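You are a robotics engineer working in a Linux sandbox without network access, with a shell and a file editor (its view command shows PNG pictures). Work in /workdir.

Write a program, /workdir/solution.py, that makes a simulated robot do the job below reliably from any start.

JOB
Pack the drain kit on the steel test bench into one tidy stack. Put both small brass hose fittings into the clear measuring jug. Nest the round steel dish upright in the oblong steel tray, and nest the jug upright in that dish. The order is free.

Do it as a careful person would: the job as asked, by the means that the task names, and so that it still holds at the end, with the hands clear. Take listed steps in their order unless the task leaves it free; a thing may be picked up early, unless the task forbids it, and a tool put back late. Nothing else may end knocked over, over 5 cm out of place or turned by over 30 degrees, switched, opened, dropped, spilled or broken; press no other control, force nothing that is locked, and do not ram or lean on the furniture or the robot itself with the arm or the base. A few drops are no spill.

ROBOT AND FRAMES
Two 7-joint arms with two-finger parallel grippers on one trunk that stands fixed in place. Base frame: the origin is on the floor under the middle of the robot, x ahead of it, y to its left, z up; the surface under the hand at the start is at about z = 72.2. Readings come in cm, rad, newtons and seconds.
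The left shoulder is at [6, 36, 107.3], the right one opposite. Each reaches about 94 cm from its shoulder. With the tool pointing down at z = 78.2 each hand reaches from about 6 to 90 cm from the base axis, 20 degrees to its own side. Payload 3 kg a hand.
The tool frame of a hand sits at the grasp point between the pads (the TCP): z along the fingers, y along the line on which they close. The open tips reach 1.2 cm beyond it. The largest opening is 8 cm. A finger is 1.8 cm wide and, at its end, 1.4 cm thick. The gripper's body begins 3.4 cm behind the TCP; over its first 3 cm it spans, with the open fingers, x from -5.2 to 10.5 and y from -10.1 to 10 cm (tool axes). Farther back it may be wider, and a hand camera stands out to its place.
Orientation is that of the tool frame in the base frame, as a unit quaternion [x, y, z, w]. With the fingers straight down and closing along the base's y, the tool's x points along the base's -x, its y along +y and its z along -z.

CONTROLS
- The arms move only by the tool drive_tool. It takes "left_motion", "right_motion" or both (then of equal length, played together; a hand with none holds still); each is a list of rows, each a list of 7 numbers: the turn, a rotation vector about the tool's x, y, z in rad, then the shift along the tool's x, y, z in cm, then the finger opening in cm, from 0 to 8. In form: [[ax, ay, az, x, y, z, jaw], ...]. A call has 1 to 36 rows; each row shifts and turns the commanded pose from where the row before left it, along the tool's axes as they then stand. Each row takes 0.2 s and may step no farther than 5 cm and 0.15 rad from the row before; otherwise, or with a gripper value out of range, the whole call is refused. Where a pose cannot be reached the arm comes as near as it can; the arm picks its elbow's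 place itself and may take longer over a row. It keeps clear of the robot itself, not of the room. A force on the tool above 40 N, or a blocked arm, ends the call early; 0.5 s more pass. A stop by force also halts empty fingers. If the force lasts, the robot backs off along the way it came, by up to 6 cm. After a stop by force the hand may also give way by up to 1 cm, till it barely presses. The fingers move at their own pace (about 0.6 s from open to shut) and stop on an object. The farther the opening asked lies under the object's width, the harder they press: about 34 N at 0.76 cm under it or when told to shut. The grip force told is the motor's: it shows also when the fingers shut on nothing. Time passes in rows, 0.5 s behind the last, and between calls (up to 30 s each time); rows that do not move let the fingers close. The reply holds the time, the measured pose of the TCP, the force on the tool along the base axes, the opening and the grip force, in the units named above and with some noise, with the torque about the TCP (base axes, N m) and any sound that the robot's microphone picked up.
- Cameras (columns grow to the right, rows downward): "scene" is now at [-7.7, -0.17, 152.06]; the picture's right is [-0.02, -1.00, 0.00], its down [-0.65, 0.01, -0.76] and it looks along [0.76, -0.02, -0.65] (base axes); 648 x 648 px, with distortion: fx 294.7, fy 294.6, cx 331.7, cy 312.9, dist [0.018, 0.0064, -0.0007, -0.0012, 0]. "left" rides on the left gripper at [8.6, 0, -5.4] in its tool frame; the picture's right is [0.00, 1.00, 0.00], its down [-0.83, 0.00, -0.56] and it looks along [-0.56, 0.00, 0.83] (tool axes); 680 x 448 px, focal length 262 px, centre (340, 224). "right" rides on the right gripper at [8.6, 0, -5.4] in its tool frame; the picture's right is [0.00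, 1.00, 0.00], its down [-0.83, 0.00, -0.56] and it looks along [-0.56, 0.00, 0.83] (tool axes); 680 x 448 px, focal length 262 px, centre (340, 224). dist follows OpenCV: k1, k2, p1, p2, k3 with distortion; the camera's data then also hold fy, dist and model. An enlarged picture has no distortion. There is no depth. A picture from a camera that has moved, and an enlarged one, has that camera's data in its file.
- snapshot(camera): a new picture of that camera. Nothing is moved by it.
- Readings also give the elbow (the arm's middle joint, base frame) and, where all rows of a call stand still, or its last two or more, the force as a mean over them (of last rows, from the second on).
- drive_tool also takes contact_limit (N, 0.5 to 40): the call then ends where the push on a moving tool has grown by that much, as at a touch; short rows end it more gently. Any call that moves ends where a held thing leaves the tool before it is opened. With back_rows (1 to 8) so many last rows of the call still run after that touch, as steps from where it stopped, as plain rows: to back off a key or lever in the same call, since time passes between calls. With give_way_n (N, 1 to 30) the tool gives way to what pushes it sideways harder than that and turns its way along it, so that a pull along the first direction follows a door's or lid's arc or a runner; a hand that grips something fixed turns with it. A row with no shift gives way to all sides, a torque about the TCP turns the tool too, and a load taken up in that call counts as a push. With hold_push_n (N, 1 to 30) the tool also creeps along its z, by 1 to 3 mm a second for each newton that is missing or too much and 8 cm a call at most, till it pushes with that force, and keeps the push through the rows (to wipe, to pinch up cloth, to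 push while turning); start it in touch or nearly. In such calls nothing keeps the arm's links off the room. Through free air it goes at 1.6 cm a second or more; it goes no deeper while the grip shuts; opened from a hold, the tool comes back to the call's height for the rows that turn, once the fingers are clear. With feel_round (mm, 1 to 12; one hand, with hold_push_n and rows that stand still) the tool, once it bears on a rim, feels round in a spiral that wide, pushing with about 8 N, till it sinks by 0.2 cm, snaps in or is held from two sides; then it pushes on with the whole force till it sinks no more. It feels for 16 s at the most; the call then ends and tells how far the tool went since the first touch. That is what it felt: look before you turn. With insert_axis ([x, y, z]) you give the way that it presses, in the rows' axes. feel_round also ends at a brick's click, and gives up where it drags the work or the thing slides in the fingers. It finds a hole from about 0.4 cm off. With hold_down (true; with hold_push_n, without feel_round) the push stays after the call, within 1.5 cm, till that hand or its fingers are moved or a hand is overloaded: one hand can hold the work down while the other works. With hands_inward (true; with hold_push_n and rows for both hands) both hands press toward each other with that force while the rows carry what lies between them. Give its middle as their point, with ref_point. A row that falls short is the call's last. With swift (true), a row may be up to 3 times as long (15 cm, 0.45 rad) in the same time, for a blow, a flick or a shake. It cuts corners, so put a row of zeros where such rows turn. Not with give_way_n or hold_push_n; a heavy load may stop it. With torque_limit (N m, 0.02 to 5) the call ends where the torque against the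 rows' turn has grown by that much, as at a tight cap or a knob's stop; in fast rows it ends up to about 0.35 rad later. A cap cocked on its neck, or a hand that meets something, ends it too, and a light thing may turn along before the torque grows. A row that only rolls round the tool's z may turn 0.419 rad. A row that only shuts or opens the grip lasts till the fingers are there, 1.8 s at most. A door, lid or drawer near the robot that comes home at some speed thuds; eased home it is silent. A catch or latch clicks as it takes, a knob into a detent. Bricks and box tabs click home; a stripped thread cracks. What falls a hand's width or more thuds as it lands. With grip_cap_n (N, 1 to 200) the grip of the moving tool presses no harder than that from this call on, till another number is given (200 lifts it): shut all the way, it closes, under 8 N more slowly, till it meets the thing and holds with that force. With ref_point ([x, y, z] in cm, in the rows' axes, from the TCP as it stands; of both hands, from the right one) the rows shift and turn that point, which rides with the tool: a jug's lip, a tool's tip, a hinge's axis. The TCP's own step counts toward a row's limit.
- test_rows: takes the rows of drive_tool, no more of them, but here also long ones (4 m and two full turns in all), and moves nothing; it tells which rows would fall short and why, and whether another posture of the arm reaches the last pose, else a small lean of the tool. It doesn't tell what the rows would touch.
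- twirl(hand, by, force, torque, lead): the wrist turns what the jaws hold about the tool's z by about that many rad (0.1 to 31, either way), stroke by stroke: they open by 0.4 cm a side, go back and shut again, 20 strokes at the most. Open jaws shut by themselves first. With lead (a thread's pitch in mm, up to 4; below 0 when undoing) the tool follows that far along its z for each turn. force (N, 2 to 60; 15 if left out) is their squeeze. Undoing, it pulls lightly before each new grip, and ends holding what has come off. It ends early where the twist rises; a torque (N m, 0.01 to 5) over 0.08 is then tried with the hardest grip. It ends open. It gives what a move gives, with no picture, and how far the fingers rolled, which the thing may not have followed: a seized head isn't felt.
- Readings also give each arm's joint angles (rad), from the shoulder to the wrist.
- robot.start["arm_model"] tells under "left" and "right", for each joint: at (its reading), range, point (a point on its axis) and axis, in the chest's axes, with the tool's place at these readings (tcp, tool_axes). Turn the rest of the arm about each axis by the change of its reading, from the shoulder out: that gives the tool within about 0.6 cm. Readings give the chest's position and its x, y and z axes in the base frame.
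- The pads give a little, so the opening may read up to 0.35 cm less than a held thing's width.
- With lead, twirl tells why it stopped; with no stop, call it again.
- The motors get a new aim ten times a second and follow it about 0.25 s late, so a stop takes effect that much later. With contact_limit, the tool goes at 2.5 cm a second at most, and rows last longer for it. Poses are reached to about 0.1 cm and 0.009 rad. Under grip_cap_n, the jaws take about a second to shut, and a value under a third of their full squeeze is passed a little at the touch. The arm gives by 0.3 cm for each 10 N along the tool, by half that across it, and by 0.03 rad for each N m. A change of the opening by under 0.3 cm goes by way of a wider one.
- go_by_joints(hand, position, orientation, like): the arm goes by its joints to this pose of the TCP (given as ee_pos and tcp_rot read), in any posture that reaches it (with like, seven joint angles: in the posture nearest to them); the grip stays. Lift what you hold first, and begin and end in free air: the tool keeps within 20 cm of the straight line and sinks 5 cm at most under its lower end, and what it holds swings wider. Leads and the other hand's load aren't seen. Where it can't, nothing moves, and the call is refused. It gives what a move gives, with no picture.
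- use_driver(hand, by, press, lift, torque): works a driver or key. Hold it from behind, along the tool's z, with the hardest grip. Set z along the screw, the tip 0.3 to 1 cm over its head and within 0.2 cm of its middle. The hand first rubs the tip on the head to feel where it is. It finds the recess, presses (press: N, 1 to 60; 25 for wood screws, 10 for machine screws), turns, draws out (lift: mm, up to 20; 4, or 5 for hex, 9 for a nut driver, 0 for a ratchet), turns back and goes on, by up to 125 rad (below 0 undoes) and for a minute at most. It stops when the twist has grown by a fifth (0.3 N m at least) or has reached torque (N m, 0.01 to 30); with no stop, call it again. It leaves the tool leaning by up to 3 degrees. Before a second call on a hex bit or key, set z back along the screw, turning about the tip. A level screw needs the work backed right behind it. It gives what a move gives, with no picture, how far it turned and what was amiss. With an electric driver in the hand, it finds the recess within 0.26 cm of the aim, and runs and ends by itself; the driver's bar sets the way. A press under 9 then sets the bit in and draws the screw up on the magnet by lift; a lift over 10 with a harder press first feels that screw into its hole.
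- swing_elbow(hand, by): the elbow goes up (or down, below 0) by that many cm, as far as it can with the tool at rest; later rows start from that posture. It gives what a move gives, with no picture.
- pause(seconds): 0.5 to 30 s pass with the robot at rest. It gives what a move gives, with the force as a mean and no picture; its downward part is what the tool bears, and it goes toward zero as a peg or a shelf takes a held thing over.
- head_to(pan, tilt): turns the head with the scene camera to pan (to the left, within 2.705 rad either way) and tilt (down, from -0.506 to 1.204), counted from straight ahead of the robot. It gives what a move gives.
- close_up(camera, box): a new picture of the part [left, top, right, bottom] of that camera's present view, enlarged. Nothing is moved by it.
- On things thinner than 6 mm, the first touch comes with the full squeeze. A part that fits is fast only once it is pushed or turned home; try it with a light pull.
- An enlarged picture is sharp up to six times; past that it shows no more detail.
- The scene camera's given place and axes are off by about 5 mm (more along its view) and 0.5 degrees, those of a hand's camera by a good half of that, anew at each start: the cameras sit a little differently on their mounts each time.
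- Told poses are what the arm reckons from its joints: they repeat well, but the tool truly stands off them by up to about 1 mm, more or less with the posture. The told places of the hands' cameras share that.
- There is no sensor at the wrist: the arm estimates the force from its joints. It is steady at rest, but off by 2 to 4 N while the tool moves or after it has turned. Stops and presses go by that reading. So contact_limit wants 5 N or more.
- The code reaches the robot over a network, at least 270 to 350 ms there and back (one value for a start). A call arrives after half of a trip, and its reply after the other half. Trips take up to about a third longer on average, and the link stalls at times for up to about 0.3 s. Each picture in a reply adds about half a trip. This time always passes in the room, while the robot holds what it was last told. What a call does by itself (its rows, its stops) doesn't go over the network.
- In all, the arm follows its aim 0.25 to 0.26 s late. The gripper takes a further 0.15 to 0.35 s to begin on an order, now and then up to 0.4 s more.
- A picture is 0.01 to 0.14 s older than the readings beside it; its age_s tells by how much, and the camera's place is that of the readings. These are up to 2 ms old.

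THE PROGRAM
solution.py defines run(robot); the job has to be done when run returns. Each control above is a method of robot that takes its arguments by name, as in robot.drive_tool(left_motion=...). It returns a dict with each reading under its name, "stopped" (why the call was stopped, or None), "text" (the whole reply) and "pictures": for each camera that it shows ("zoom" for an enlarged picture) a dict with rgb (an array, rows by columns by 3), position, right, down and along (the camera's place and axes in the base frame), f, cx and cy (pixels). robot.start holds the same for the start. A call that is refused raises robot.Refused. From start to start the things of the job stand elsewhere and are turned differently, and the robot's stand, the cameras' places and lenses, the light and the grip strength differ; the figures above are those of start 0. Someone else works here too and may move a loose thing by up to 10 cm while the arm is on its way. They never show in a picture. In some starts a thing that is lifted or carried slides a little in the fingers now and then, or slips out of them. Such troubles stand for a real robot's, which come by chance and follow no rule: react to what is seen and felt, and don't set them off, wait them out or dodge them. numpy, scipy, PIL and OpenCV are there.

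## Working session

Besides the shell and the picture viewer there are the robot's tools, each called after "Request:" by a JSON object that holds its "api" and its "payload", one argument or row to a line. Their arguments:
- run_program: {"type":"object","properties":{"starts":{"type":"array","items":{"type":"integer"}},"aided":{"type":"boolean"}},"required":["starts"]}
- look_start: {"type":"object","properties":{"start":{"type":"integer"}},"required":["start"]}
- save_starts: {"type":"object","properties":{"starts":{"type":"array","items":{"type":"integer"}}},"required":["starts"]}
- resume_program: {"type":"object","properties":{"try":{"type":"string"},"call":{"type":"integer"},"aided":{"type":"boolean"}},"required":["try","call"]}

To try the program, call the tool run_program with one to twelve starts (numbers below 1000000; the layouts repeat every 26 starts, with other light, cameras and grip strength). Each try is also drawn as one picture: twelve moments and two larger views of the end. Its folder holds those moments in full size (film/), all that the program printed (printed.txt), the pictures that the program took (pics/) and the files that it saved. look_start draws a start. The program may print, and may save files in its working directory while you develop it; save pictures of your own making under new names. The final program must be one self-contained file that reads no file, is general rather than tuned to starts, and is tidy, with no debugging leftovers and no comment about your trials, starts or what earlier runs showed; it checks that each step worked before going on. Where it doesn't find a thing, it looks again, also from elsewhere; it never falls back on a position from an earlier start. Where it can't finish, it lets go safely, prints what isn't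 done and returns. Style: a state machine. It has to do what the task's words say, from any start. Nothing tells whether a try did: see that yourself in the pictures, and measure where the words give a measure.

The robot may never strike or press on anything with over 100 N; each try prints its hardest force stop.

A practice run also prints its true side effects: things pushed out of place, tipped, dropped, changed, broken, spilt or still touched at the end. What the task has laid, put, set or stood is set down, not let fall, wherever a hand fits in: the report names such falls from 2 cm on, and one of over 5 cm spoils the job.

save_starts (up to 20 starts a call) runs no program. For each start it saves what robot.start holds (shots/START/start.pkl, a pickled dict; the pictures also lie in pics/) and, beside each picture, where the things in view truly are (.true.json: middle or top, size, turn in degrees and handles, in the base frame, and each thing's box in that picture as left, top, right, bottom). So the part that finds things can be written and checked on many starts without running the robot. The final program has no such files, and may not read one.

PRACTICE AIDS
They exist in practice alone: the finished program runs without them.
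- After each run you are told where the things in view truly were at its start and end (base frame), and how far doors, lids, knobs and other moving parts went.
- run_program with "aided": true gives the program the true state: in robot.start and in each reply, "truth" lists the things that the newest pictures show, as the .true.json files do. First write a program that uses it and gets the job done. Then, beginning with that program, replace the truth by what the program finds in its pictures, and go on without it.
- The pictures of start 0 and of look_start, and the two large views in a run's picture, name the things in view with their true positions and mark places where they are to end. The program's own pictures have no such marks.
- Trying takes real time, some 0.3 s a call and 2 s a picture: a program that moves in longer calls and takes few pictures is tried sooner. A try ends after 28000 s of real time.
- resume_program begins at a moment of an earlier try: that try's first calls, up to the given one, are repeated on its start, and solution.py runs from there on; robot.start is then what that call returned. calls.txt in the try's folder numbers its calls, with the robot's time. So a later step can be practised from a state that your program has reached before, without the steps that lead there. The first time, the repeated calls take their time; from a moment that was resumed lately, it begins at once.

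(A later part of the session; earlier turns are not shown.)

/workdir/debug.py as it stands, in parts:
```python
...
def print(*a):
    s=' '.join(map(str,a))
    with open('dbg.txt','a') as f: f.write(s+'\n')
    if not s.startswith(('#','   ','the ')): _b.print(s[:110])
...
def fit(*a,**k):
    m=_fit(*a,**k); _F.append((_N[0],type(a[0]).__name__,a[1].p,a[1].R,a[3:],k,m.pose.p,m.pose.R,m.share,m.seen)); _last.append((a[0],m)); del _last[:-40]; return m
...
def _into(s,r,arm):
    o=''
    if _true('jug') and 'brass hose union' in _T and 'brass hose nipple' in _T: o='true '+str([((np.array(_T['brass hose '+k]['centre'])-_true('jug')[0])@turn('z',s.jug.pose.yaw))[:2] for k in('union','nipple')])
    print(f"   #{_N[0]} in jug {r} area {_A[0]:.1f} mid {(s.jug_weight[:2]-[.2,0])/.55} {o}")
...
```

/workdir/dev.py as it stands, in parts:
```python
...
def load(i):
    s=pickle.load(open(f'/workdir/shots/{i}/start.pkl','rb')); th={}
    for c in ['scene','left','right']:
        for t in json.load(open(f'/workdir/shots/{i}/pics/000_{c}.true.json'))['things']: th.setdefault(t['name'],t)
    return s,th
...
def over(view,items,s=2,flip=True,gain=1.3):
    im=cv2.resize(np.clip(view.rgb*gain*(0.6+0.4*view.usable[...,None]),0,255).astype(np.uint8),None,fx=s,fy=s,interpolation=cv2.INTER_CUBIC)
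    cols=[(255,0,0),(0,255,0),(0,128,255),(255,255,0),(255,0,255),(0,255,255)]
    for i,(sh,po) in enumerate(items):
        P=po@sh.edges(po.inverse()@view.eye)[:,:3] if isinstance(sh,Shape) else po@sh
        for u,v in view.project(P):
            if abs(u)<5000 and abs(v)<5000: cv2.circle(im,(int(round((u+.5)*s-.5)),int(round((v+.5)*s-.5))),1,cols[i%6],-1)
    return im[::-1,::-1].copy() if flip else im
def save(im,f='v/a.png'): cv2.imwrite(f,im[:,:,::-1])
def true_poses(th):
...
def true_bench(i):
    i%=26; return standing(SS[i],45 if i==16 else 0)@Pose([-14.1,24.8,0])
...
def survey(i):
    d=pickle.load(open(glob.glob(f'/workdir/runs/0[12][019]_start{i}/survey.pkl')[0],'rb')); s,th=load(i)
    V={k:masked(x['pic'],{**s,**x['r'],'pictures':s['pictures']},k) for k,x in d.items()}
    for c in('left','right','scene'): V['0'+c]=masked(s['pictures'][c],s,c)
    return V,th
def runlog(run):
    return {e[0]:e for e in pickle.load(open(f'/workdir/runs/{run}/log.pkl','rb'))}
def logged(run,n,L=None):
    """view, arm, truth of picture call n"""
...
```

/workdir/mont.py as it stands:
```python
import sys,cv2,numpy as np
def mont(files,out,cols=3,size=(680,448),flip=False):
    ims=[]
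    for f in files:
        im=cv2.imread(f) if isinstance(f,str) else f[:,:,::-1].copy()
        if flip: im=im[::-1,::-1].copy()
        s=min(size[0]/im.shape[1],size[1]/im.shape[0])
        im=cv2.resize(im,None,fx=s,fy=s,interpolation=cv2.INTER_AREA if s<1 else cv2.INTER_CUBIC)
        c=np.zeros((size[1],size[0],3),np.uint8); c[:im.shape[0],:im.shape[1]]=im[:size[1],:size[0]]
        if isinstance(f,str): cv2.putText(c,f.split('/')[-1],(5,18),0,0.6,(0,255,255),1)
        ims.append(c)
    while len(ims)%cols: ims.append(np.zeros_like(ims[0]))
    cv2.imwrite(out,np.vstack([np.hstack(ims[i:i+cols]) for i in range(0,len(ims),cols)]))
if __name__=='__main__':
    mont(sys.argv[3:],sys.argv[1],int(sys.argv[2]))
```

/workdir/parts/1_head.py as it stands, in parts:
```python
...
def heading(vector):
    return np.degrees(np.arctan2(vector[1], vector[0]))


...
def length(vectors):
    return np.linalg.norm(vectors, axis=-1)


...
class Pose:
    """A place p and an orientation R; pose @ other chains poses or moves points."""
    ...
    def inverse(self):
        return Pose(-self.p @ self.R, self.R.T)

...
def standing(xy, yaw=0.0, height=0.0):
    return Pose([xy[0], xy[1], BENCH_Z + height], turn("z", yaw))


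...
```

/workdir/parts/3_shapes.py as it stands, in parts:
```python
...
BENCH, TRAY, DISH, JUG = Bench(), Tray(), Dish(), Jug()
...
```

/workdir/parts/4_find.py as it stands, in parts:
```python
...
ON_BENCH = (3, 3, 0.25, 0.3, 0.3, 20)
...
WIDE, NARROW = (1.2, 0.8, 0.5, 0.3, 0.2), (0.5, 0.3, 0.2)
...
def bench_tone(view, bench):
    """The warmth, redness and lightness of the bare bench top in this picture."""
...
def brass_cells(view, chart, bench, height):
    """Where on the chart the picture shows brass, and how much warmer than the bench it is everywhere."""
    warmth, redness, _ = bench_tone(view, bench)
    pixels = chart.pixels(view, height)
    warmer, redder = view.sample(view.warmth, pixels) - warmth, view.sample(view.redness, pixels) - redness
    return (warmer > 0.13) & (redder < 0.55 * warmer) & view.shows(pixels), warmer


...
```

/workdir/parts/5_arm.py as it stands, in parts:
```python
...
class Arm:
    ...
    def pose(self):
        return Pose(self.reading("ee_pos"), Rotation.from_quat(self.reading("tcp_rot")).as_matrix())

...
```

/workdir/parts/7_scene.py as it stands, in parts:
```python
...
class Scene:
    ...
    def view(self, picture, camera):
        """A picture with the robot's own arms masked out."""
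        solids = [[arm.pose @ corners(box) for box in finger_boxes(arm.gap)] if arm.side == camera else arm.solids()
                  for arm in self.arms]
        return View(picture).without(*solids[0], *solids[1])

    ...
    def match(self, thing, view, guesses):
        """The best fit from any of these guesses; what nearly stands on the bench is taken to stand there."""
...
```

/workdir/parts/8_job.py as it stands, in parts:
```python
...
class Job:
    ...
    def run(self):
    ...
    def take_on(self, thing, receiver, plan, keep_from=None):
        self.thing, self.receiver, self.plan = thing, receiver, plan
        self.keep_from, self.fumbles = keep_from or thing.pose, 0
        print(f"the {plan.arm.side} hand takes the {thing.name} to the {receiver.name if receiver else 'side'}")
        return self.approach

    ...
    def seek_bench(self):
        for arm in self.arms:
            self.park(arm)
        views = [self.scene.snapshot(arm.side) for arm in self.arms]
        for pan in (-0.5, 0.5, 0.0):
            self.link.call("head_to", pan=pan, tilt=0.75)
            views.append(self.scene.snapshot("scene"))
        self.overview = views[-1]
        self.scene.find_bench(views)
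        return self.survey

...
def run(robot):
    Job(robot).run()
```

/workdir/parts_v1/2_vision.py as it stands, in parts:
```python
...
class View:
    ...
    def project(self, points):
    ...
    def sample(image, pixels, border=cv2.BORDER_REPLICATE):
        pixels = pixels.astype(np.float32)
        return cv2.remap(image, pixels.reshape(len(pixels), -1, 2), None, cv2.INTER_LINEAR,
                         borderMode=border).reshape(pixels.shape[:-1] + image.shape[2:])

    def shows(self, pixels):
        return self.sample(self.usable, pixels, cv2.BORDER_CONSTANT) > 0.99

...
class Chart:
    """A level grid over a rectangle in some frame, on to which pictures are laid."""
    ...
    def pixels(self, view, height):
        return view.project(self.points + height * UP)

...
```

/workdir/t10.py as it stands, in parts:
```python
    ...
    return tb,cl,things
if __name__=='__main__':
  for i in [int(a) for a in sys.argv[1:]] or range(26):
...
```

```bash
cd /workdir && cat > t21.py <<'E'
from dev import *
from multiprocessing import Pool
def patches(view,chart,bench,height=1.6):
    brass,warmer=brass_cells(view,chart,bench,height)
    px=chart.pixels(view,height); w,r,l=bench_tone(view,bench)
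    redder=view.sample(view.redness,px)-r
    brass = ndimage.binary_opening(ndimage.binary_closing(brass, iterations=2), iterations=2)
    for outline in cv2.findContours(np.uint8(brass), cv2.RETR_EXTERNAL, cv2.CHAIN_APPROX_SIMPLE)[0]:
        patch = cv2.fillConvexPoly(np.zeros(brass.shape, np.uint8), cv2.convexHull(outline), 1) > 0
        width, extent = np.sort(cv2.minAreaRect(outline)[1]) * chart.cell
        if width>1.4 and extent<10 and np.percentile(warmer[patch], 75) > 0.2:
            near=ndimage.binary_dilation(patch,iterations=int(1/chart.cell))
            yield chart.points[patch].mean(axis=0),[width,*np.percentile(warmer[patch],[75,90,100]),*np.percentile(redder[patch],[75,90,100]),np.percentile(redder[near],95),np.percentile(warmer[near],95)]
def do(v,b,th,tag,close):
    ch=Chart(b,(-2,-76),(57,76),0.15); o=[]
    try:
      for p,s in patches(v,ch,b):
        d=min(length(np.array(t['centre'][:2])-p[:2]) for k,t in th.items() if k.startswith('brass'))
        o.append((tag,close,d,(b.inverse()@p)[:2],s))
    except Mishap: pass
    return o
def one(run):
    o=[]
    if isinstance(run,int):
        V,th=survey(run)
        for k,v in V.items():
            if k[0]!='0': o+=do(v,true_bench(run),th,(run,k),False)
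        return o
    L=runlog(run); i=int(run.split('start')[1]); n0=0; th=dict(load(i)[1])
    for n,e in L.items():
        th.update({t['name']:t for t in e[3].get('truth',[])})
        if e[1]=='snapshot' and e[2]['camera']!='scene':
            z=e[3][e[2]['camera']+'_ee_pos'][2]
            if z>105: 
                n0+=1
                if n0>6: continue
            elif z>93: continue
            v,arm,_=logged(run,n,L); o+=do(v,true_bench(i),th,(run,n),z<105)
    return o
if __name__=='__main__':
    import os
    R=list(range(26))+[r.split('/')[-1] for r in glob.glob('runs/02[4-8]*') if os.path.exists(r+'/log.pkl')]
    with Pool(4) as p: O=sum(p.map(one,R),[])
    pickle.dump(O,open('brass.pkl','wb'))
    for close in(False,True):
        T=np.array([s for t,c,d,p,s in O if c==close and d<2.5]); print(close,len(T)); print(np.percentile(T,[0,10,50,90,98,100],axis=0))
        for t,c,d,p,s in O:
            if c==close and d>=3.5 and s[0]>2.2: print('  false',t,p,np.array(s))
E
nproc; time python t21.py
```

```text
2
False 294
[[1.7  0.22 0.24 0.24 0.03 0.04 0.05 0.04 0.23]
 [2.84 0.27 0.3  0.33 0.08 0.09 0.11 0.09 0.3 ]
 [3.29 0.32 0.36 0.4  0.1  0.11 0.13 0.11 0.36]
 [3.66 0.35 0.38 0.44 0.11 0.12 0.15 0.13 0.38]
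 [3.82 0.36 0.4  0.47 0.12 0.13 0.18 0.14 0.4 ]
 [4.02 0.37 0.41 0.49 0.14 0.14 0.27 0.18 0.41]]
  false (0, 'left') [24.67 11.67] [2.25 0.36 0.39 0.42 0.09 0.11 0.12 0.1  0.39]
  false (1, 'scene') [ 30.16 -46.24] [2.72 0.52 0.65 0.74 0.19 0.22 0.25 0.23 0.66]
  false (1, 'zoom') [35.04  9.78] [2.23 0.34 0.37 0.41 0.13 0.15 0.16 0.15 0.37]
  false (1, 'zoom') [ 30.19 -46.11] [2.2  0.81 0.98 1.07 0.26 0.29 0.32 0.29 0.98]
  false (2, 'scene') [35.74 12.25] [3.3  0.27 0.3  0.32 0.1  0.11 0.12 0.11 0.3 ]
  false (4, 'scene') [ 28.06 -44.14] [3.45 0.63 0.78 0.9  0.22 0.26 0.29 0.26 0.8 ]
  false (4, 'zoom') [ 28.04 -43.99] [2.91 0.91 1.03 1.11 0.28 0.31 0.34 0.31 1.04]
  false (5, 'scene') [ 28.64 -44.19] [4.56 0.67 0.82 0.92 0.24 0.27 0.29 0.27 0.83]
  false (5, 'zoom') [ 28.66 -44.02] [4.08 0.93 1.04 1.1  0.29 0.32 0.34 0.32 1.05]
  false (6, 'left') [53.1  26.96] [2.25 0.3  0.32 0.34 0.12 0.12 0.13 0.12 0.32]
  false (6, 'right') [24.8  9.5] [2.23 0.29 0.3  0.34 0.07 0.08 0.09 0.08 0.3 ]
  false (7, 'scene') [37.36 18.36] [2.85 0.22 0.24 0.26 0.09 0.1  0.11 0.1  0.24]
  false (7, 'scene') [ 28.75 -45.65] [2.34 0.61 0.76 0.88 0.19 0.22 0.25 0.22 0.76]
  false (7, 'zoom') [37.38 18.39] [2.21 0.3  0.32 0.37 0.12 0.13 0.14 0.13 0.32]
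  false (8, 'scene') [33.34 11.52] [2.65 0.24 0.26 0.27 0.11 0.11 0.12 0.11 0.26]
  false (9, 'scene') [ 27.94 -43.83] [3.16 0.68 0.85 0.99 0.22 0.25 0.28 0.25 0.87]
  false (9, 'zoom') [ 27.98 -43.76] [2.79 0.91 1.03 1.12 0.26 0.29 0.32 0.3  1.04]
  false (9, 'left') [53.88 25.16] [2.33 0.34 0.37 0.39 0.14 0.15 0.15 0.14 0.37]
  false (10, 'scene') [ 30.06 -46.14] [3.5  0.58 0.71 0.82 0.19 0.22 0.25 0.22 0.73]
  false (10, 'zoom') [ 30.05 -45.97] [3.   0.91 1.03 1.12 0.23 0.27 0.3  0.27 1.04]
  false (10, 'right') [54.5   9.28] [2.23 0.33 0.37 0.39 0.13 0.15 0.16 0.14 0.36]
  false (11, 'scene') [ 26.82 -45.41] [2.58 0.54 0.68 0.8  0.18 0.21 0.23 0.21 0.69]
  false (11, 'zoom') [52.33 24.52] [2.23 0.35 0.4  0.44 0.13 0.15 0.16 0.14 0.39]
  false (11, 'left') [53.14 22.57] [2.7  0.33 0.37 0.39 0.11 0.13 0.13 0.12 0.36]
  false (12, 'scene') [ 31.52 -46.21] [3.63 0.58 0.73 0.86 0.21 0.24 0.27 0.25 0.75]
  false (12, 'zoom') [ 31.53 -46.07] [2.98 0.92 1.04 1.12 0.28 0.31 0.33 0.31 1.05]
  false (12, 'right') [55.29 19.61] [2.25 0.27 0.29 0.31 0.1  0.1  0.11 0.1  0.29]
  false (13, 'scene') [35.23 35.14] [3.01 0.28 0.31 0.34 0.11 0.12 0.13 0.12 0.31]
  false (13, 'scene') [ 31.52 -46.51] [2.49 0.58 0.72 0.83 0.19 0.22 0.24 0.22 0.73]
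  false (13, 'zoom') [35.28 35.  ] [2.28 0.42 0.45 0.48 0.17 0.18 0.19 0.18 0.45]
  false (13, 'left') [54.19 34.81] [2.29 0.35 0.37 0.39 0.14 0.14 0.15 0.14 0.37]
  false (13, 'left') [24.85 15.09] [2.25 0.29 0.33 0.37 0.07 0.09 0.11 0.09 0.32]
  false (14, 'scene') [33.77 35.24] [2.7  0.27 0.3  0.32 0.12 0.13 0.13 0.13 0.3 ]
  false (14, 'scene') [ 28.42 -45.68] [2.58 0.73 0.89 1.01 0.24 0.27 0.3  0.27 0.9 ]
  false (14, 'zoom') [ 28.42 -45.58] [2.3  0.91 1.04 1.12 0.27 0.3  0.33 0.3  1.04]
  false (15, 'scene') [34.08 34.63] [2.32 0.22 0.24 0.25 0.1  0.1  0.11 0.1  0.24]
  false (15, 'scene') [ 28.92 -42.88] [2.88 0.53 0.65 0.76 0.18 0.21 0.23 0.21 0.66]
  false (15, 'zoom') [ 28.92 -42.69] [2.34 0.79 0.96 1.08 0.25 0.28 0.32 0.29 0.96]
  false (18, 'left') [53.55 26.24] [2.55 0.39 0.44 0.47 0.14 0.15 0.16 0.15 0.43]
  false (18, 'left') [24.5   7.74] [2.4  0.36 0.39 0.42 0.1  0.11 0.13 0.11 0.38]
  false (19, 'scene') [33.79 29.81] [2.23 0.2  0.22 0.22 0.1  0.1  0.11 0.1  0.21]
  false (19, 'left') [53.92 29.53] [2.25 0.38 0.43 0.46 0.16 0.17 0.17 0.17 0.42]
  false (20, 'scene') [34.41 32.12] [2.44 0.22 0.24 0.25 0.1  0.11 0.11 0.1  0.24]
  false (20, 'scene') [ 28.18 -45.75] [2.27 0.56 0.7  0.81 0.19 0.22 0.25 0.22 0.7 ]
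  false (20, 'left') [53.57 32.99] [2.55 0.37 0.42 0.46 0.14 0.16 0.17 0.15 0.42]
  false (21, 'scene') [32.89 24.27] [2.4  0.25 0.29 0.31 0.11 0.12 0.13 0.12 0.28]
  false (21, 'scene') [ 27.62 -43.77] [2.73 0.69 0.85 0.97 0.21 0.25 0.28 0.25 0.86]
  false (21, 'zoom') [ 27.62 -43.7 ] [2.43 0.86 1.   1.09 0.25 0.28 0.32 0.28 1.  ]
  false (21, 'left') [53.7  21.89] [2.21 0.31 0.34 0.36 0.11 0.12 0.12 0.12 0.33]
  false (22, 'scene') [34.01 33.85] [3.15 0.27 0.3  0.32 0.11 0.12 0.13 0.12 0.3 ]
  false (22, 'scene') [ 29.09 -45.39] [2.88 0.63 0.79 0.92 0.19 0.23 0.26 0.23 0.81]
  false (22, 'zoom') [34.32 33.6 ] [2.46 0.39 0.43 0.46 0.15 0.17 0.18 0.16 0.42]
  false (22, 'zoom') [ 29.07 -45.29] [2.45 0.88 1.03 1.12 0.23 0.27 0.31 0.28 1.03]
  false (22, 'left') [25.29 13.94] [2.23 0.31 0.35 0.39 0.08 0.1  0.11 0.1  0.34]
  false (22, 'right') [33.77 34.21] [2.21 0.35 0.38 0.41 0.12 0.13 0.14 0.13 0.38]
  false (22, 'right') [24.76 14.6 ] [2.32 0.26 0.28 0.31 0.08 0.09 0.11 0.09 0.28]
  false (23, 'scene') [ 30.1  -45.25] [2.41 0.39 0.48 0.54 0.14 0.16 0.18 0.16 0.48]
  false (24, 'scene') [35.54 11.1 ] [2.55 0.21 0.23 0.25 0.09 0.1  0.1  0.09 0.23]
  false (24, 'scene') [ 30.29 -45.75] [3.15 0.65 0.81 0.93 0.22 0.25 0.28 0.26 0.82]
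  false (24, 'zoom') [35.64 10.67] [2.27 0.33 0.36 0.38 0.13 0.14 0.16 0.14 0.36]
  false (24, 'zoom') [ 30.27 -45.63] [2.76 0.89 1.03 1.11 0.26 0.29 0.32 0.3  1.03]
  false (24, 'right') [53.83 15.3 ] [2.25 0.34 0.38 0.41 0.13 0.14 0.15 0.14 0.37]
  false (24, 'right') [53.83  4.42] [2.23 0.33 0.38 0.41 0.13 0.15 0.16 0.14 0.37]
  false (25, 'scene') [ 27.84 -45.  ] [3.5  0.65 0.81 0.94 0.22 0.26 0.29 0.26 0.83]
  false (25, 'zoom') [ 27.9 -44.9] [3.05 0.92 1.04 1.13 0.27 0.3  0.32 0.31 1.05]
  false (25, 'right') [53.86 17.24] [2.55 0.41 0.45 0.47 0.15 0.16 0.17 0.16 0.45]
  false ('028_start23', 25) [52.31  9.79] [2.38 0.32 0.35 0.37 0.1  0.1  0.11 0.1  0.35]
  false ('025_start2', 20) [53.31  7.13] [2.28 0.31 0.33 0.35 0.1  0.11 0.11 0.1  0.33]
  false ('025_start2', 36) [ 28.67 -43.94] [4.12 0.95 1.06 1.12 0.23 0.27 0.3  0.28 1.07]
  false ('028_start5', 6) [54.79 15.02] [2.25 0.4  0.44 0.48 0.15 0.17 0.18 0.17 0.44]
  false ('028_start5', 6) [54.79  4.42] [2.25 0.4  0.44 0.48 0.15 0.17 0.18 0.16 0.44]
  false ('028_start9', 5) [53.95 25.08] [2.7  0.36 0.4  0.43 0.13 0.14 0.15 0.14 0.4 ]
  false ('028_start24', 37) [54.13  4.42] [2.51 0.32 0.34 0.36 0.1  0.11 0.12 0.11 0.34]
  false ('028_start24', 38) [52.79  2.37] [2.33 0.39 0.44 0.48 0.16 0.17 0.18 0.17 0.43]
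  false ('028_start24', 52) [55.47  9.72] [2.4  0.35 0.38 0.4  0.13 0.13 0.14 0.13 0.38]
  false ('028_start24', 53) [ 28.61 -44.03] [4.06 0.93 1.04 1.1  0.26 0.29 0.31 0.3  1.05]
  false ('028_start11', 5) [53.4  22.55] [2.4  0.3  0.33 0.35 0.1  0.11 0.11 0.11 0.33]
  false ('028_start11', 65) [52.4  20.73] [2.42 0.32 0.35 0.37 0.1  0.1  0.11 0.1  0.34]
  false ('028_start11', 66) [53.26 17.03] [2.55 0.42 0.47 0.5  0.15 0.17 0.18 0.17 0.47]
  false ('028_start6', 5) [53.23 26.93] [2.4  0.29 0.31 0.33 0.11 0.13 0.13 0.12 0.31]
  false ('028_start6', 69) [24.46  8.83] [2.25 0.36 0.39 0.42 0.1  0.1  0.12 0.1  0.38]
  false ('028_start6', 70) [ 28.4  -42.74] [4.01 0.93 1.03 1.08 0.28 0.31 0.33 0.31 1.04]
  false ('028_start10', 6) [54.26 19.95] [2.25 0.44 0.48 0.52 0.15 0.17 0.18 0.16 0.48]
  false ('028_start10', 6) [54.56  9.37] [2.25 0.32 0.36 0.38 0.13 0.14 0.15 0.14 0.35]
  false ('025_start16', 5) [21.63  0.08] [2.25 0.36 0.39 0.41 0.1  0.11 0.15 0.11 0.39]
  false ('025_start16', 6) [50.33 13.94] [2.25 0.28 0.31 0.33 0.11 0.12 0.12 0.12 0.3 ]
  false ('025_start23', 6) [54.49  9.13] [2.55 0.42 0.47 0.51 0.16 0.18 0.2  0.18 0.47]
  false ('025_start23', 25) [52.39  9.72] [2.39 0.31 0.34 0.36 0.1  0.1  0.11 0.1  0.34]
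  false ('025_start23', 62) [ 28.85 -44.03] [4.04 0.94 1.05 1.1  0.23 0.27 0.29 0.27 1.06]
  false ('028_start2', 6) [54.1   6.78] [2.4  0.36 0.41 0.44 0.14 0.16 0.17 0.16 0.4 ]
  false ('028_start2', 79) [53.24  7.15] [2.23 0.31 0.34 0.35 0.09 0.1  0.1  0.1  0.33]
  false ('028_start2', 94) [54.26 20.1 ] [2.25 0.32 0.35 0.37 0.1  0.11 0.13 0.11 0.35]
  false ('028_start2', 94) [ 28.63 -43.94] [4.05 0.95 1.06 1.12 0.23 0.27 0.3  0.28 1.07]
  false ('024_start0', 5) [24.63 11.69] [2.25 0.35 0.39 0.41 0.08 0.1  0.11 0.09 0.38]
  false ('024_start0', 45) [53.22 30.27] [2.23 0.3  0.32 0.35 0.08 0.09 0.1  0.09 0.31]
  false ('024_start0', 45) [ 28.39 -43.65] [3.98 0.95 1.05 1.1  0.27 0.31 0.33 0.31 1.06]
  false ('025_start3', 32) [52.74 31.26] [2.4  0.33 0.37 0.4  0.12 0.13 0.15 0.13 0.36]
  false ('025_start3', 44) [54.31 27.54] [2.25 0.43 0.47 0.49 0.18 0.19 0.2  0.19 0.47]
  false ('025_start3', 45) [ 28.38 -43.22] [3.92 0.95 1.04 1.11 0.28 0.31 0.33 0.31 1.05]
  false ('025_start4', 94) [54.99  7.23] [2.25 0.29 0.31 0.33 0.11 0.11 0.12 0.11 0.31]
  false ('025_start4', 95) [ 28.57 -43.66] [3.91 0.96 1.05 1.11 0.28 0.31 0.33 0.32 1.06]
True 64
[[1.9  0.21 0.24 0.27 0.04 0.05 0.06 0.05 0.24]
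 [2.26 0.25 0.29 0.33 0.07 0.09 0.1  0.09 0.29]
 [3.11 0.34 0.39 0.46 0.11 0.13 0.16 0.13 0.39]
 [3.5  0.38 0.42 0.51 0.13 0.15 0.21 0.15 0.42]
 [3.7  0.4  0.44 0.58 0.14 0.16 0.24 0.16 0.45]
 [3.71 0.44 0.47 0.69 0.14 0.16 0.27 0.16 0.47]]
  false ('028_start23', 98) [8.19 3.7 ] [4.67 0.33 0.39 0.41 0.09 0.1  0.14 0.1  0.39]
  false ('025_start1', 53) [33.22 10.17] [3.26 0.47 0.54 0.6  0.18 0.2  0.22 0.2  0.54]
  false ('028_start5', 85) [ 9.34 18.47] [4.8  0.24 0.26 0.31 0.08 0.09 0.11 0.09 0.27]
  false ('028_start3', 97) [ 0.37 22.84] [3.9  0.29 0.34 0.41 0.08 0.09 0.12 0.1  0.35]
  false ('028_start24', 14) [33.85 10.88] [2.24 0.38 0.39 0.43 0.11 0.12 0.13 0.12 0.39]
  false ('028_start24', 153) [ 7.31 -4.55] [5.16 0.32 0.36 0.41 0.11 0.12 0.14 0.12 0.37]
  false ('028_start24', 193) [12.38 22.03] [5.14 0.25 0.3  0.36 0.05 0.06 0.08 0.06 0.31]
  false ('028_start11', 15) [  0.45 -22.29] [3.91 0.2  0.26 0.36 0.07 0.12 0.19 0.27 0.43]
  false ('028_start11', 33) [34.57 25.53] [2.85 0.35 0.36 0.38 0.09 0.1  0.12 0.1  0.36]
  false ('028_start11', 33) [26.03  5.69] [2.4  0.39 0.41 0.44 0.11 0.12 0.13 0.12 0.41]
  false ('028_start11', 101) [3.73 8.56] [4.92 0.25 0.29 0.37 0.06 0.07 0.1  0.07 0.3 ]
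  false ('024_start7', 13) [38.14 18.56] [2.76 0.31 0.33 0.35 0.11 0.11 0.12 0.11 0.32]
  false ('024_start7', 28) [38.94 19.8 ] [2.49 0.4  0.43 0.46 0.14 0.15 0.17 0.15 0.43]
  false ('028_start6', 122) [ 6.95 17.76] [3.08 0.3  0.32 0.44 0.12 0.14 0.18 0.14 0.32]
  false ('028_start10', 14) [35.04 14.04] [2.57 0.4  0.42 0.45 0.13 0.13 0.15 0.13 0.42]
  false ('028_start10', 33) [26.52 -2.58] [2.21 0.34 0.36 0.38 0.1  0.11 0.12 0.11 0.36]
  false ('025_start16', 29) [ 28.98 -44.24] [3.85 1.04 1.08 1.14 0.33 0.34 0.35 0.34 1.09]
  false ('025_start16', 54) [ 3.99 12.2 ] [3.18 0.25 0.29 0.35 0.08 0.09 0.11 0.09 0.29]
  false ('028_start8', 15) [  0.16 -41.76] [2.23 0.23 0.24 0.25 0.11 0.12 0.13 0.12 0.24]
  false ('028_start8', 74) [ 8.37 18.33] [2.91 0.3  0.33 0.39 0.08 0.09 0.12 0.09 0.33]
  false ('028_start8', 74) [ 4.11 18.05] [4.2  0.23 0.26 0.32 0.06 0.07 0.08 0.08 0.26]
  false ('028_start2', 33) [ 28.44 -43.9 ] [2.55 1.14 1.18 1.2  0.33 0.34 0.35 0.34 1.18]
  false ('025_start4', 33) [34.38  8.72] [2.33 0.39 0.44 0.5  0.14 0.15 0.17 0.15 0.43]
real	0m53.280s
user	1m28.003s
sys	0m12.033s
```

```bash
cd /workdir && grep -h -A3 "perch sh" runs/028_*/dbg.txt runs/02[4-7]_*/printed.txt | grep -E "perch sh|confirm dish" | cut -c1-200; grep -l "perch sh" runs/028_*/dbg.txt runs/02[4-7]_*/printed.txt
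```

```text
   #63 perch sh 0.53/0.84 seen 0.40 rel [-0.05  0.07  6.62] tilt 0.1 true [ 0.07 -0.58  6.3 ] tilt 1 cam [ 5.01 10.95 12.35] trayh -0.17
   #68 confirm dish True sh 0.75 seen 1.00 [83.74 14.92 74.56] y-135 t1.0 err [0.01 0.5  0.06] truetilt 1
   #85 perch sh 0.49/0.80 seen 0.44 rel [-0.47 -0.18  6.55] tilt 0.5 true [-0.47 -0.17  6.5 ] tilt 0 cam [ 6.14 10.49 12.83] trayh -0.35
   #87 perch sh 0.54/0.83 seen 0.39 rel [-0.   -0.04  6.41] tilt 0.4 true [ 0.1  -0.03  6.3 ] tilt 1 cam [ 6.67 10.58 12.77] trayh -0.35
   #92 confirm dish True sh 0.63 seen 1.00 [88.82 15.99 74.27] y17 t0.7 err [ 0.4   0.2  -0.23] truetilt 1
   #67 perch sh 0.49/0.76 seen 0.37 rel [ 0.22 -0.03  6.79] tilt 0.3 true [-0.12  0.19  6.6 ] tilt 2 cam [11.41  1.2  12.83] trayh 0.00
   #69 perch sh 0.48/0.79 seen 0.37 rel [-0.01 -0.05  6.41] tilt 0.2 true [-0.32  0.17  6.2 ] tilt 1 cam [11.16  1.13 12.34] trayh 0.02
   #74 confirm dish True sh 0.67 seen 1.00 [93.06 21.75 73.89] y175 t13.0 err [-0.31  0.21  0.23] truetilt 14
   #84 perch sh 0.53/0.78 seen 0.37 rel [0.09 0.11 6.45] tilt 0.4 true [ 0.06 -0.08  6.3 ] tilt 1 cam [-5.16  9.93 13.06] trayh -0.02
   #89 confirm dish True sh 0.72 seen 1.00 [71.14 14.39 74.8 ] y56 t1.1 err [-0.49 -0.23  0.3 ] truetilt 1
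   #139 perch sh 0.54/0.63 seen 0.43 rel [-0.08  0.1   6.33] tilt 0.4 true [0.07 0.12 6.3 ] tilt 1 cam [11.6   3.92 12.12] trayh 0.50
   #144 confirm dish True sh 0.67 seen 1.00 [90.91  5.21 75.13] y-45 t0.1 err [0.1  0.12 0.63] truetilt 1
   #60 perch sh 0.38/0.74 seen 0.46 rel [ 0.03 -0.12  6.42] tilt 0.2 true [ 0.22 -0.28  6.3 ] tilt 1 cam [-11.84   1.56  12.36] trayh -0.08
   #65 confirm dish True sh 0.66 seen 1.00 [58.48 36.43 73.66] y85 t12.8 err [-0.54 -0.23  0.1 ] truetilt 14
   #82 perch sh 0.54/0.79 seen 0.37 rel [ 0.01 -0.06  6.59] tilt 0.2 true [-0.17 -0.32  6.4 ] tilt 2 cam [-1.73 11.45 14.23] trayh -0.19
   #87 confirm dish True sh 0.71 seen 1.00 [58.93 34.79 74.53] y85 t1.2 err [0.13 0.03 0.03] truetilt 1
   #66 perch sh 0.53/0.70 seen 0.43 rel [0.3  0.09 6.12] tilt 1.0 true [ 0.32 -0.    6.  ] tilt 1 cam [10.02  6.42 12.25] trayh 0.39
   #68 perch sh 0.53/0.67 seen 0.44 rel [0.09 0.12 6.44] tilt 0.4 true [ 0.03 -0.1   6.3 ] tilt 1 cam [ 9.78  6.5  12.34] trayh 0.39
   #73 confirm dish True sh 0.69 seen 1.00 [65.53 14.38 75.14] y-29 t0.4 err [-0.16  0.5   0.64] truetilt 0
   #108 perch sh 0.48/0.64 seen 0.47 rel [-0.01  0.12  6.83] tilt 0.3 true [ 0.14 -0.14  6.5 ] tilt 1 cam [-8.34  8.36 13.1 ] trayh -0.44
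   #113 confirm dish True sh 0.68 seen 1.00 [81.78 16.37 74.45] y134 t1.5 err [-0.26  0.03 -0.05] truetilt 2
   #60 perch sh 0.47/0.71 seen 0.47 rel [ 0.05 -0.14  6.57] tilt 0.5 true [ 0.   -0.14  6.5 ] tilt 0 cam [-8.35  8.19 13.02] trayh -0.30
   #65 confirm dish True sh 0.78 seen 1.00 [83.79 -0.14 74.4 ] y133 t0.5 err [-0.21 -0.12 -0.1 ] truetilt 0
   #65 perch sh 0.55/0.86 seen 0.47 rel [ 0.04 -0.04  6.15] tilt 0.2 true [-0.31  0.44  6.  ] tilt 2 cam [11.85 -2.46 11.32] trayh 0.41
   #70 confirm dish True sh 0.61 seen 1.00 [85.25 27.27 74.2 ] y107 t12.6 err [-0.6   0.07  0.55] truetilt 14
   #84 perch sh 0.97/0.80 seen 0.48 rel [ 0.04 -0.09  6.21] tilt 0.1 true [-0.13 -0.34  6.1 ] tilt 0 cam [9.56 7.46 8.79] trayh 0.19
   #89 confirm dish True sh 0.68 seen 1.00 [83.71 28.08 74.92] y167 t0.9 err [-0.71 -0.05  0.41] truetilt 1
   #91 perch sh 0.46/0.65 seen 0.44 rel [0.08 0.08 6.64] tilt 1.2 true [0.  0.  6.5] tilt 1 cam [ 9.7   6.44 13.31] trayh -0.28
   #96 confirm dish True sh 0.75 seen 1.00 [83.99 17.3  74.51] y-12 t0.7 err [-0.13  0.12  0.01] truetilt 1
   #147 perch sh 0.54/0.72 seen 0.43 rel [ 0.1  -0.01  6.76] tilt 0.1 true [-0.02 -0.1   6.5 ] tilt 1 cam [10.7   6.3  15.02] trayh -0.36
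   #152 confirm dish True sh 0.72 seen 1.00 [79.12  5.22 74.52] y102 t2.1 err [0.35 0.24 0.02] truetilt 2
   #81 perch sh 0.62/0.82 seen 0.39 rel [ 0.05 -0.1   6.67] tilt 0.2 true [0.  0.8 7.1] tilt 0 cam [ 1.22 13.21 11.89] trayh -0.41
   #86 confirm dish True sh 0.76 seen 1.00 [78.72 -8.5  74.28] y101 t1.0 err [-0.35  0.01 -0.22] truetilt 1
   #54 perch sh 0.46/0.67 seen 0.46 rel [-0.01 -0.02  6.77] tilt 0.3 true [-0.09 -0.05  6.7 ] tilt 0 cam [11.02 -3.54 13.26] trayh -0.39
   #59 confirm dish True sh 0.71 seen 1.00 [41.56 63.12 74.24] y152 t0.1 err [ 0.16  0.42 -0.26] truetilt 0
   #112 perch sh 0.48/0.75 seen 0.44 rel [0.05 0.06 6.71] tilt 0.5 true [-0.04 -0.13  6.5 ] tilt 1 cam [11.42  5.48 12.74] trayh -0.23
   #117 confirm dish True sh 0.66 seen 1.00 [89.62 -1.82 74.5 ] y-32 t0.9 err [ 0.1  -0.29  0.  ] truetilt 1
runs/028_start10/dbg.txt
runs/028_start11/dbg.txt
runs/028_start2/dbg.txt
runs/028_start23/dbg.txt
runs/028_start24/dbg.txt
runs/028_start3/dbg.txt
runs/028_start5/dbg.txt
runs/028_start6/dbg.txt
runs/028_start8/dbg.txt
runs/028_start9/dbg.txt
runs/024_start0/printed.txt
runs/024_start7/printed.txt
runs/025_start1/printed.txt
runs/025_start16/printed.txt
runs/025_start4/printed.txt
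```

```bash
cd /workdir && python - <<'E'
from dev import *
for i in range(26):
    s,th=load(i); P=true_poses(th); b=true_bench(i)
    f=[np.round(th[k]['centre'][:2]).astype(int).tolist() for k in('brass hose union','brass hose nipple') if k in th]
    print(i,{k:(np.round(p.p[:2]).astype(int).tolist(),int(p.yaw)) for k,p in P.items()},f,np.round(b.p[:2]))
print(json.dumps(list(th.values()),indent=0)[:2500].replace('\n',' '))
E
```

```text
0 {'tray': ([84, 17], 89), 'dish': ([81, 35], 6), 'jug': ([57, -9], -86)} [[61, 14], [58, -47]] [ 51. -34.]
1 {'tray': ([80, -8], -89), 'dish': ([82, 13], 83), 'jug': ([67, -26], -89)} [[65, -5], [69, -40]] [ 56. -34.]
2 {'tray': ([92, 22], 175), 'dish': ([67, 32], -15), 'jug': ([67, -7], 177)} [[63, 15], [66, -37]] [ 56. -14.]
3 {'tray': ([59, 35], 85), 'dish': ([37, 34], 109), 'jug': ([34, -11], -119)} [[34, 7], [42, -37]] [ 26. -34.]
4 {'tray': ([90, 3], 51), 'dish': ([87, 27], -5), 'jug': ([62, -27], 86)} [[62, -5], [71, -39]] [ 56. -29.]
5 {'tray': ([66, 14], 73), 'dish': ([81, 39], -55), 'jug': ([57, -4], -89)} [[51, 15], [58, -26]] [ 46. -14.]
6 {'tray': ([82, 16], 46), 'dish': ([58, 31], -59), 'jug': ([52, -11], -89)} [[52, 15], [67, -35]] [ 46. -34.]
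7 {'tray': ([78, 5], 103), 'dish': ([75, 33], -29), 'jug': ([58, -13], 88)} [[60, 5], [56, -25]] [ 51. -29.]
8 {'tray': ([84, 0], 133), 'dish': ([52, 8], 170), 'jug': ([52, -20], -101)} [[67, -6], [48, -46]] [ 46. -34.]
9 {'tray': ([84, 28], -13), 'dish': ([59, 42], 34), 'jug': ([57, -1], -35)} [[60, 20], [55, -36]] [ 51. -24.]
10 {'tray': ([83, 14], -66), 'dish': ([65, 42], -37), 'jug': ([60, -11], 92)} [[63, 9], [54, -47]] [ 51. -24.]
11 {'tray': ([88, 16], 15), 'dish': ([57, 25], -7), 'jug': ([57, -16], 13)} [[74, 16], [53, -35]] [ 51. -29.]
12 {'tray': ([85, 17], 170), 'dish': ([77, 40], 74), 'jug': ([59, -3], -105)} [[73, 13], [60, -20]] [ 51. -24.]
13 {'tray': ([62, 34], 98), 'dish': ([86, 40], 103), 'jug': ([61, -11], 98)} [[61, 22], [60, -34]] [ 51. -29.]
14 {'tray': ([88, 25], -71), 'dish': ([67, 39], 9), 'jug': ([63, -11], -63)} [[70, 25], [80, -19]] [ 56. -29.]
15 {'tray': ([85, 17], -88), 'dish': ([90, 34], 177), 'jug': ([67, -3], -89)} [[70, 12], [62, -32]] [ 56. -34.]
16 {'tray': ([41, 63], 151), 'dish': ([25, 75], -77), 'jug': ([46, 36], -45)} [[33, 48], [75, 8]] [53. 19.]
17 {'tray': ([81, 26], 112), 'dish': ([54, 39], 15), 'jug': ([53, -4], -50)} [[53, 21], [50, -38]] [ 46. -29.]
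18 {'tray': ([86, 26], -64), 'dish': ([64, 21], -178), 'jug': ([62, -8], -89)} [[61, 7], [60, -37]] [ 51. -34.]
19 {'tray': ([84, 20], 42), 'dish': ([59, 32], 106), 'jug': ([62, -7], -173)} [[62, 12], [55, -48]] [ 51. -34.]
20 {'tray': ([85, 12], 81), 'dish': ([86, 32], 19), 'jug': ([63, -14], 18)} [[67, 14], [74, -27]] [ 56. -34.]
21 {'tray': ([82, 27], -76), 'dish': ([55, 36], -108), 'jug': ([56, -5], 88)} [[51, 22], [53, -26]] [ 46. -24.]
22 {'tray': ([80, 20], -89), 'dish': ([82, 38], -46), 'jug': ([64, -2], 96)} [[62, 26], [69, -29]] [ 56. -29.]
23 {'tray': ([71, 15], -123), 'dish': ([54, 38], 49), 'jug': ([46, -15], 106)} [[48, 7], [45, -49]] [ 36. -24.]
24 {'tray': ([90, 5], -106), 'dish': ([76, 37], -79), 'jug': ([61, -29], 95)} [[73, 4], [59, -51]] [ 56. -29.]
25 {'tray': ([82, 16], 82), 'dish': ([81, 40], 37), 'jug': ([56, -2], -100)} [[56, 20], [65, -23]] [ 51. -24.]
[ { "name": "brass hose nipple", "centre": [ 65.1, -23.0, 73.9 ], "size": [ 3.5, 3.0, 3.5 ], "yaw": 117.0, "tilt": 0, "foot_top_z": [ 72.2, 75.7 ], "box": [ 373, 318, 383, 328 ] }, { "name": "jug", "top": [ 56.4, -2.4, 72.6 ], "size": [ 7.2, 7.2 ], "yaw": -100.0 }, { "name": "brass hose union", "centre": [ 56.2, 20.4, 73.7 ], "size": [ 3.9, 3.4, 3.0 ], "yaw": -154.0, "tilt": 0, "foot_top_z": [ 72.2, 75.2 ], "box": [ 249, 344, 261, 357 ] }, { "name": "steel parts dish", "centre": [ 81.3, 39.7, 74.3 ], "size": [ 15.0, 14.6, 4.2 ], "yaw": 37.0, "tilt": 0, "foot_top_z": [ 72.2, 76.4 ], "box": [ 189, 285, 230, 315 ] }, { "name": "drip tray", "top": [ 82.1, 15.5, 72.6 ], "size": [ 12.4, 17.4 ], "yaw": 82.0 }, { "name": "measuring jug", "centre": [ 56.2, -3.9, 79.4 ], "size": [ 17.3, 12.0, 14.5 ], "yaw": -100.0, "tilt": 0, "foot_top_z": [ 72.2, 86.7 ], "handles": [ [ 54.8, -11.8, 80.2 ] ], "box": [ 298,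 305, 354, 360 ] }, { "name": "parts dish", "top": [ 81.3, 39.7, 73.6 ], "size": [ 9.4, 9.4 ], "yaw": 37.0 } ]
```

```bash
cd /workdir && cat > t22.py <<'E'
from dev import *
import re
# rim radius against angle in the dish's true frame
out=[]
for run in sorted(glob.glob('runs/028_*')):
    name=run.split('/')[-1]; txt=open(run+'/dbg.txt').read().split('\n'); L=runlog(name)
    for a,b in zip(txt,txt[1:]):
        m=re.match(r'\s+#(\d+) confirm dish True',b)
        if m and 'approach' in a and 'truetilt 0' in b:
            n=int(m.group(1)); v,arm,T=logged(name,n,L); t=T['steel parts dish']
            g=standing(t['centre'],t['yaw']); M=fit(DISH,g,[v],ON_BENCH,WIDE); P=standing(M.pose.p,t['yaw'],M.pose.height)
            ang=np.radians(np.arange(0,360,1.0)); rr=np.arange(6.8,8.2,0.01)
            pts=np.stack([rr[:,None]*np.cos(ang),rr[:,None]*np.sin(ang),4.15+0*rr[:,None]*ang],-1)
            px=v.project(P@pts); im=v.sample(v.rgb,px)*(0.3+0.7*v.shows(px))[...,None]
            im=np.uint8(np.clip(im*1.2,0,255)); im=cv2.resize(im,(720,140)); im[67,::6]=(255,0,0)
            cv2.putText(im,f"{name} cam {heading(P.inverse()@v.eye)%360:.0f}",(5,12),0,0.45,(255,255,0),1)
            out.append(im); break
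out=out[:10]
save(np.hstack([np.vstack(out[:5]),np.vstack(out[5:10]+[0*out[0]]*(10-len(out)))]))
E
python t22.py
```

```text
(no output)
```

View /workdir/v/a.png

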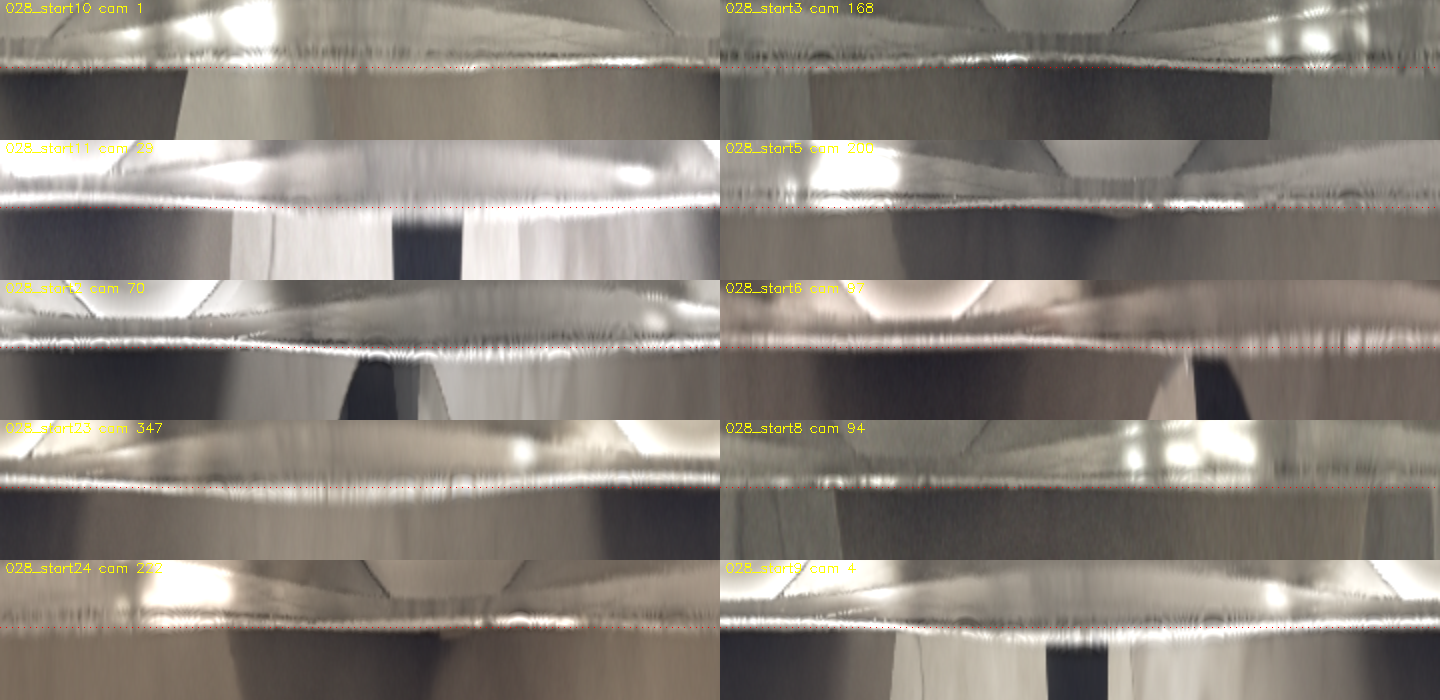

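```bash
cd /workdir && cat > t23.py <<'E'
from dev import *
out=[]
for name,n in (('028_start2',69),('028_start9',65)):
    F=[f for f in pickle.load(open(f'runs/{name}/fits.pkl','rb')) if f[0]==n]
    v,arm,T=logged(name,n)
    items=[({'Dish':DISH,'Tray':TRAY}[f[1]],Pose(f[6],f[7])) for f in F]
    out.append(over(v,items,2))
save(np.vstack(out))
E
python t23.py
```

```text
(no output)
```

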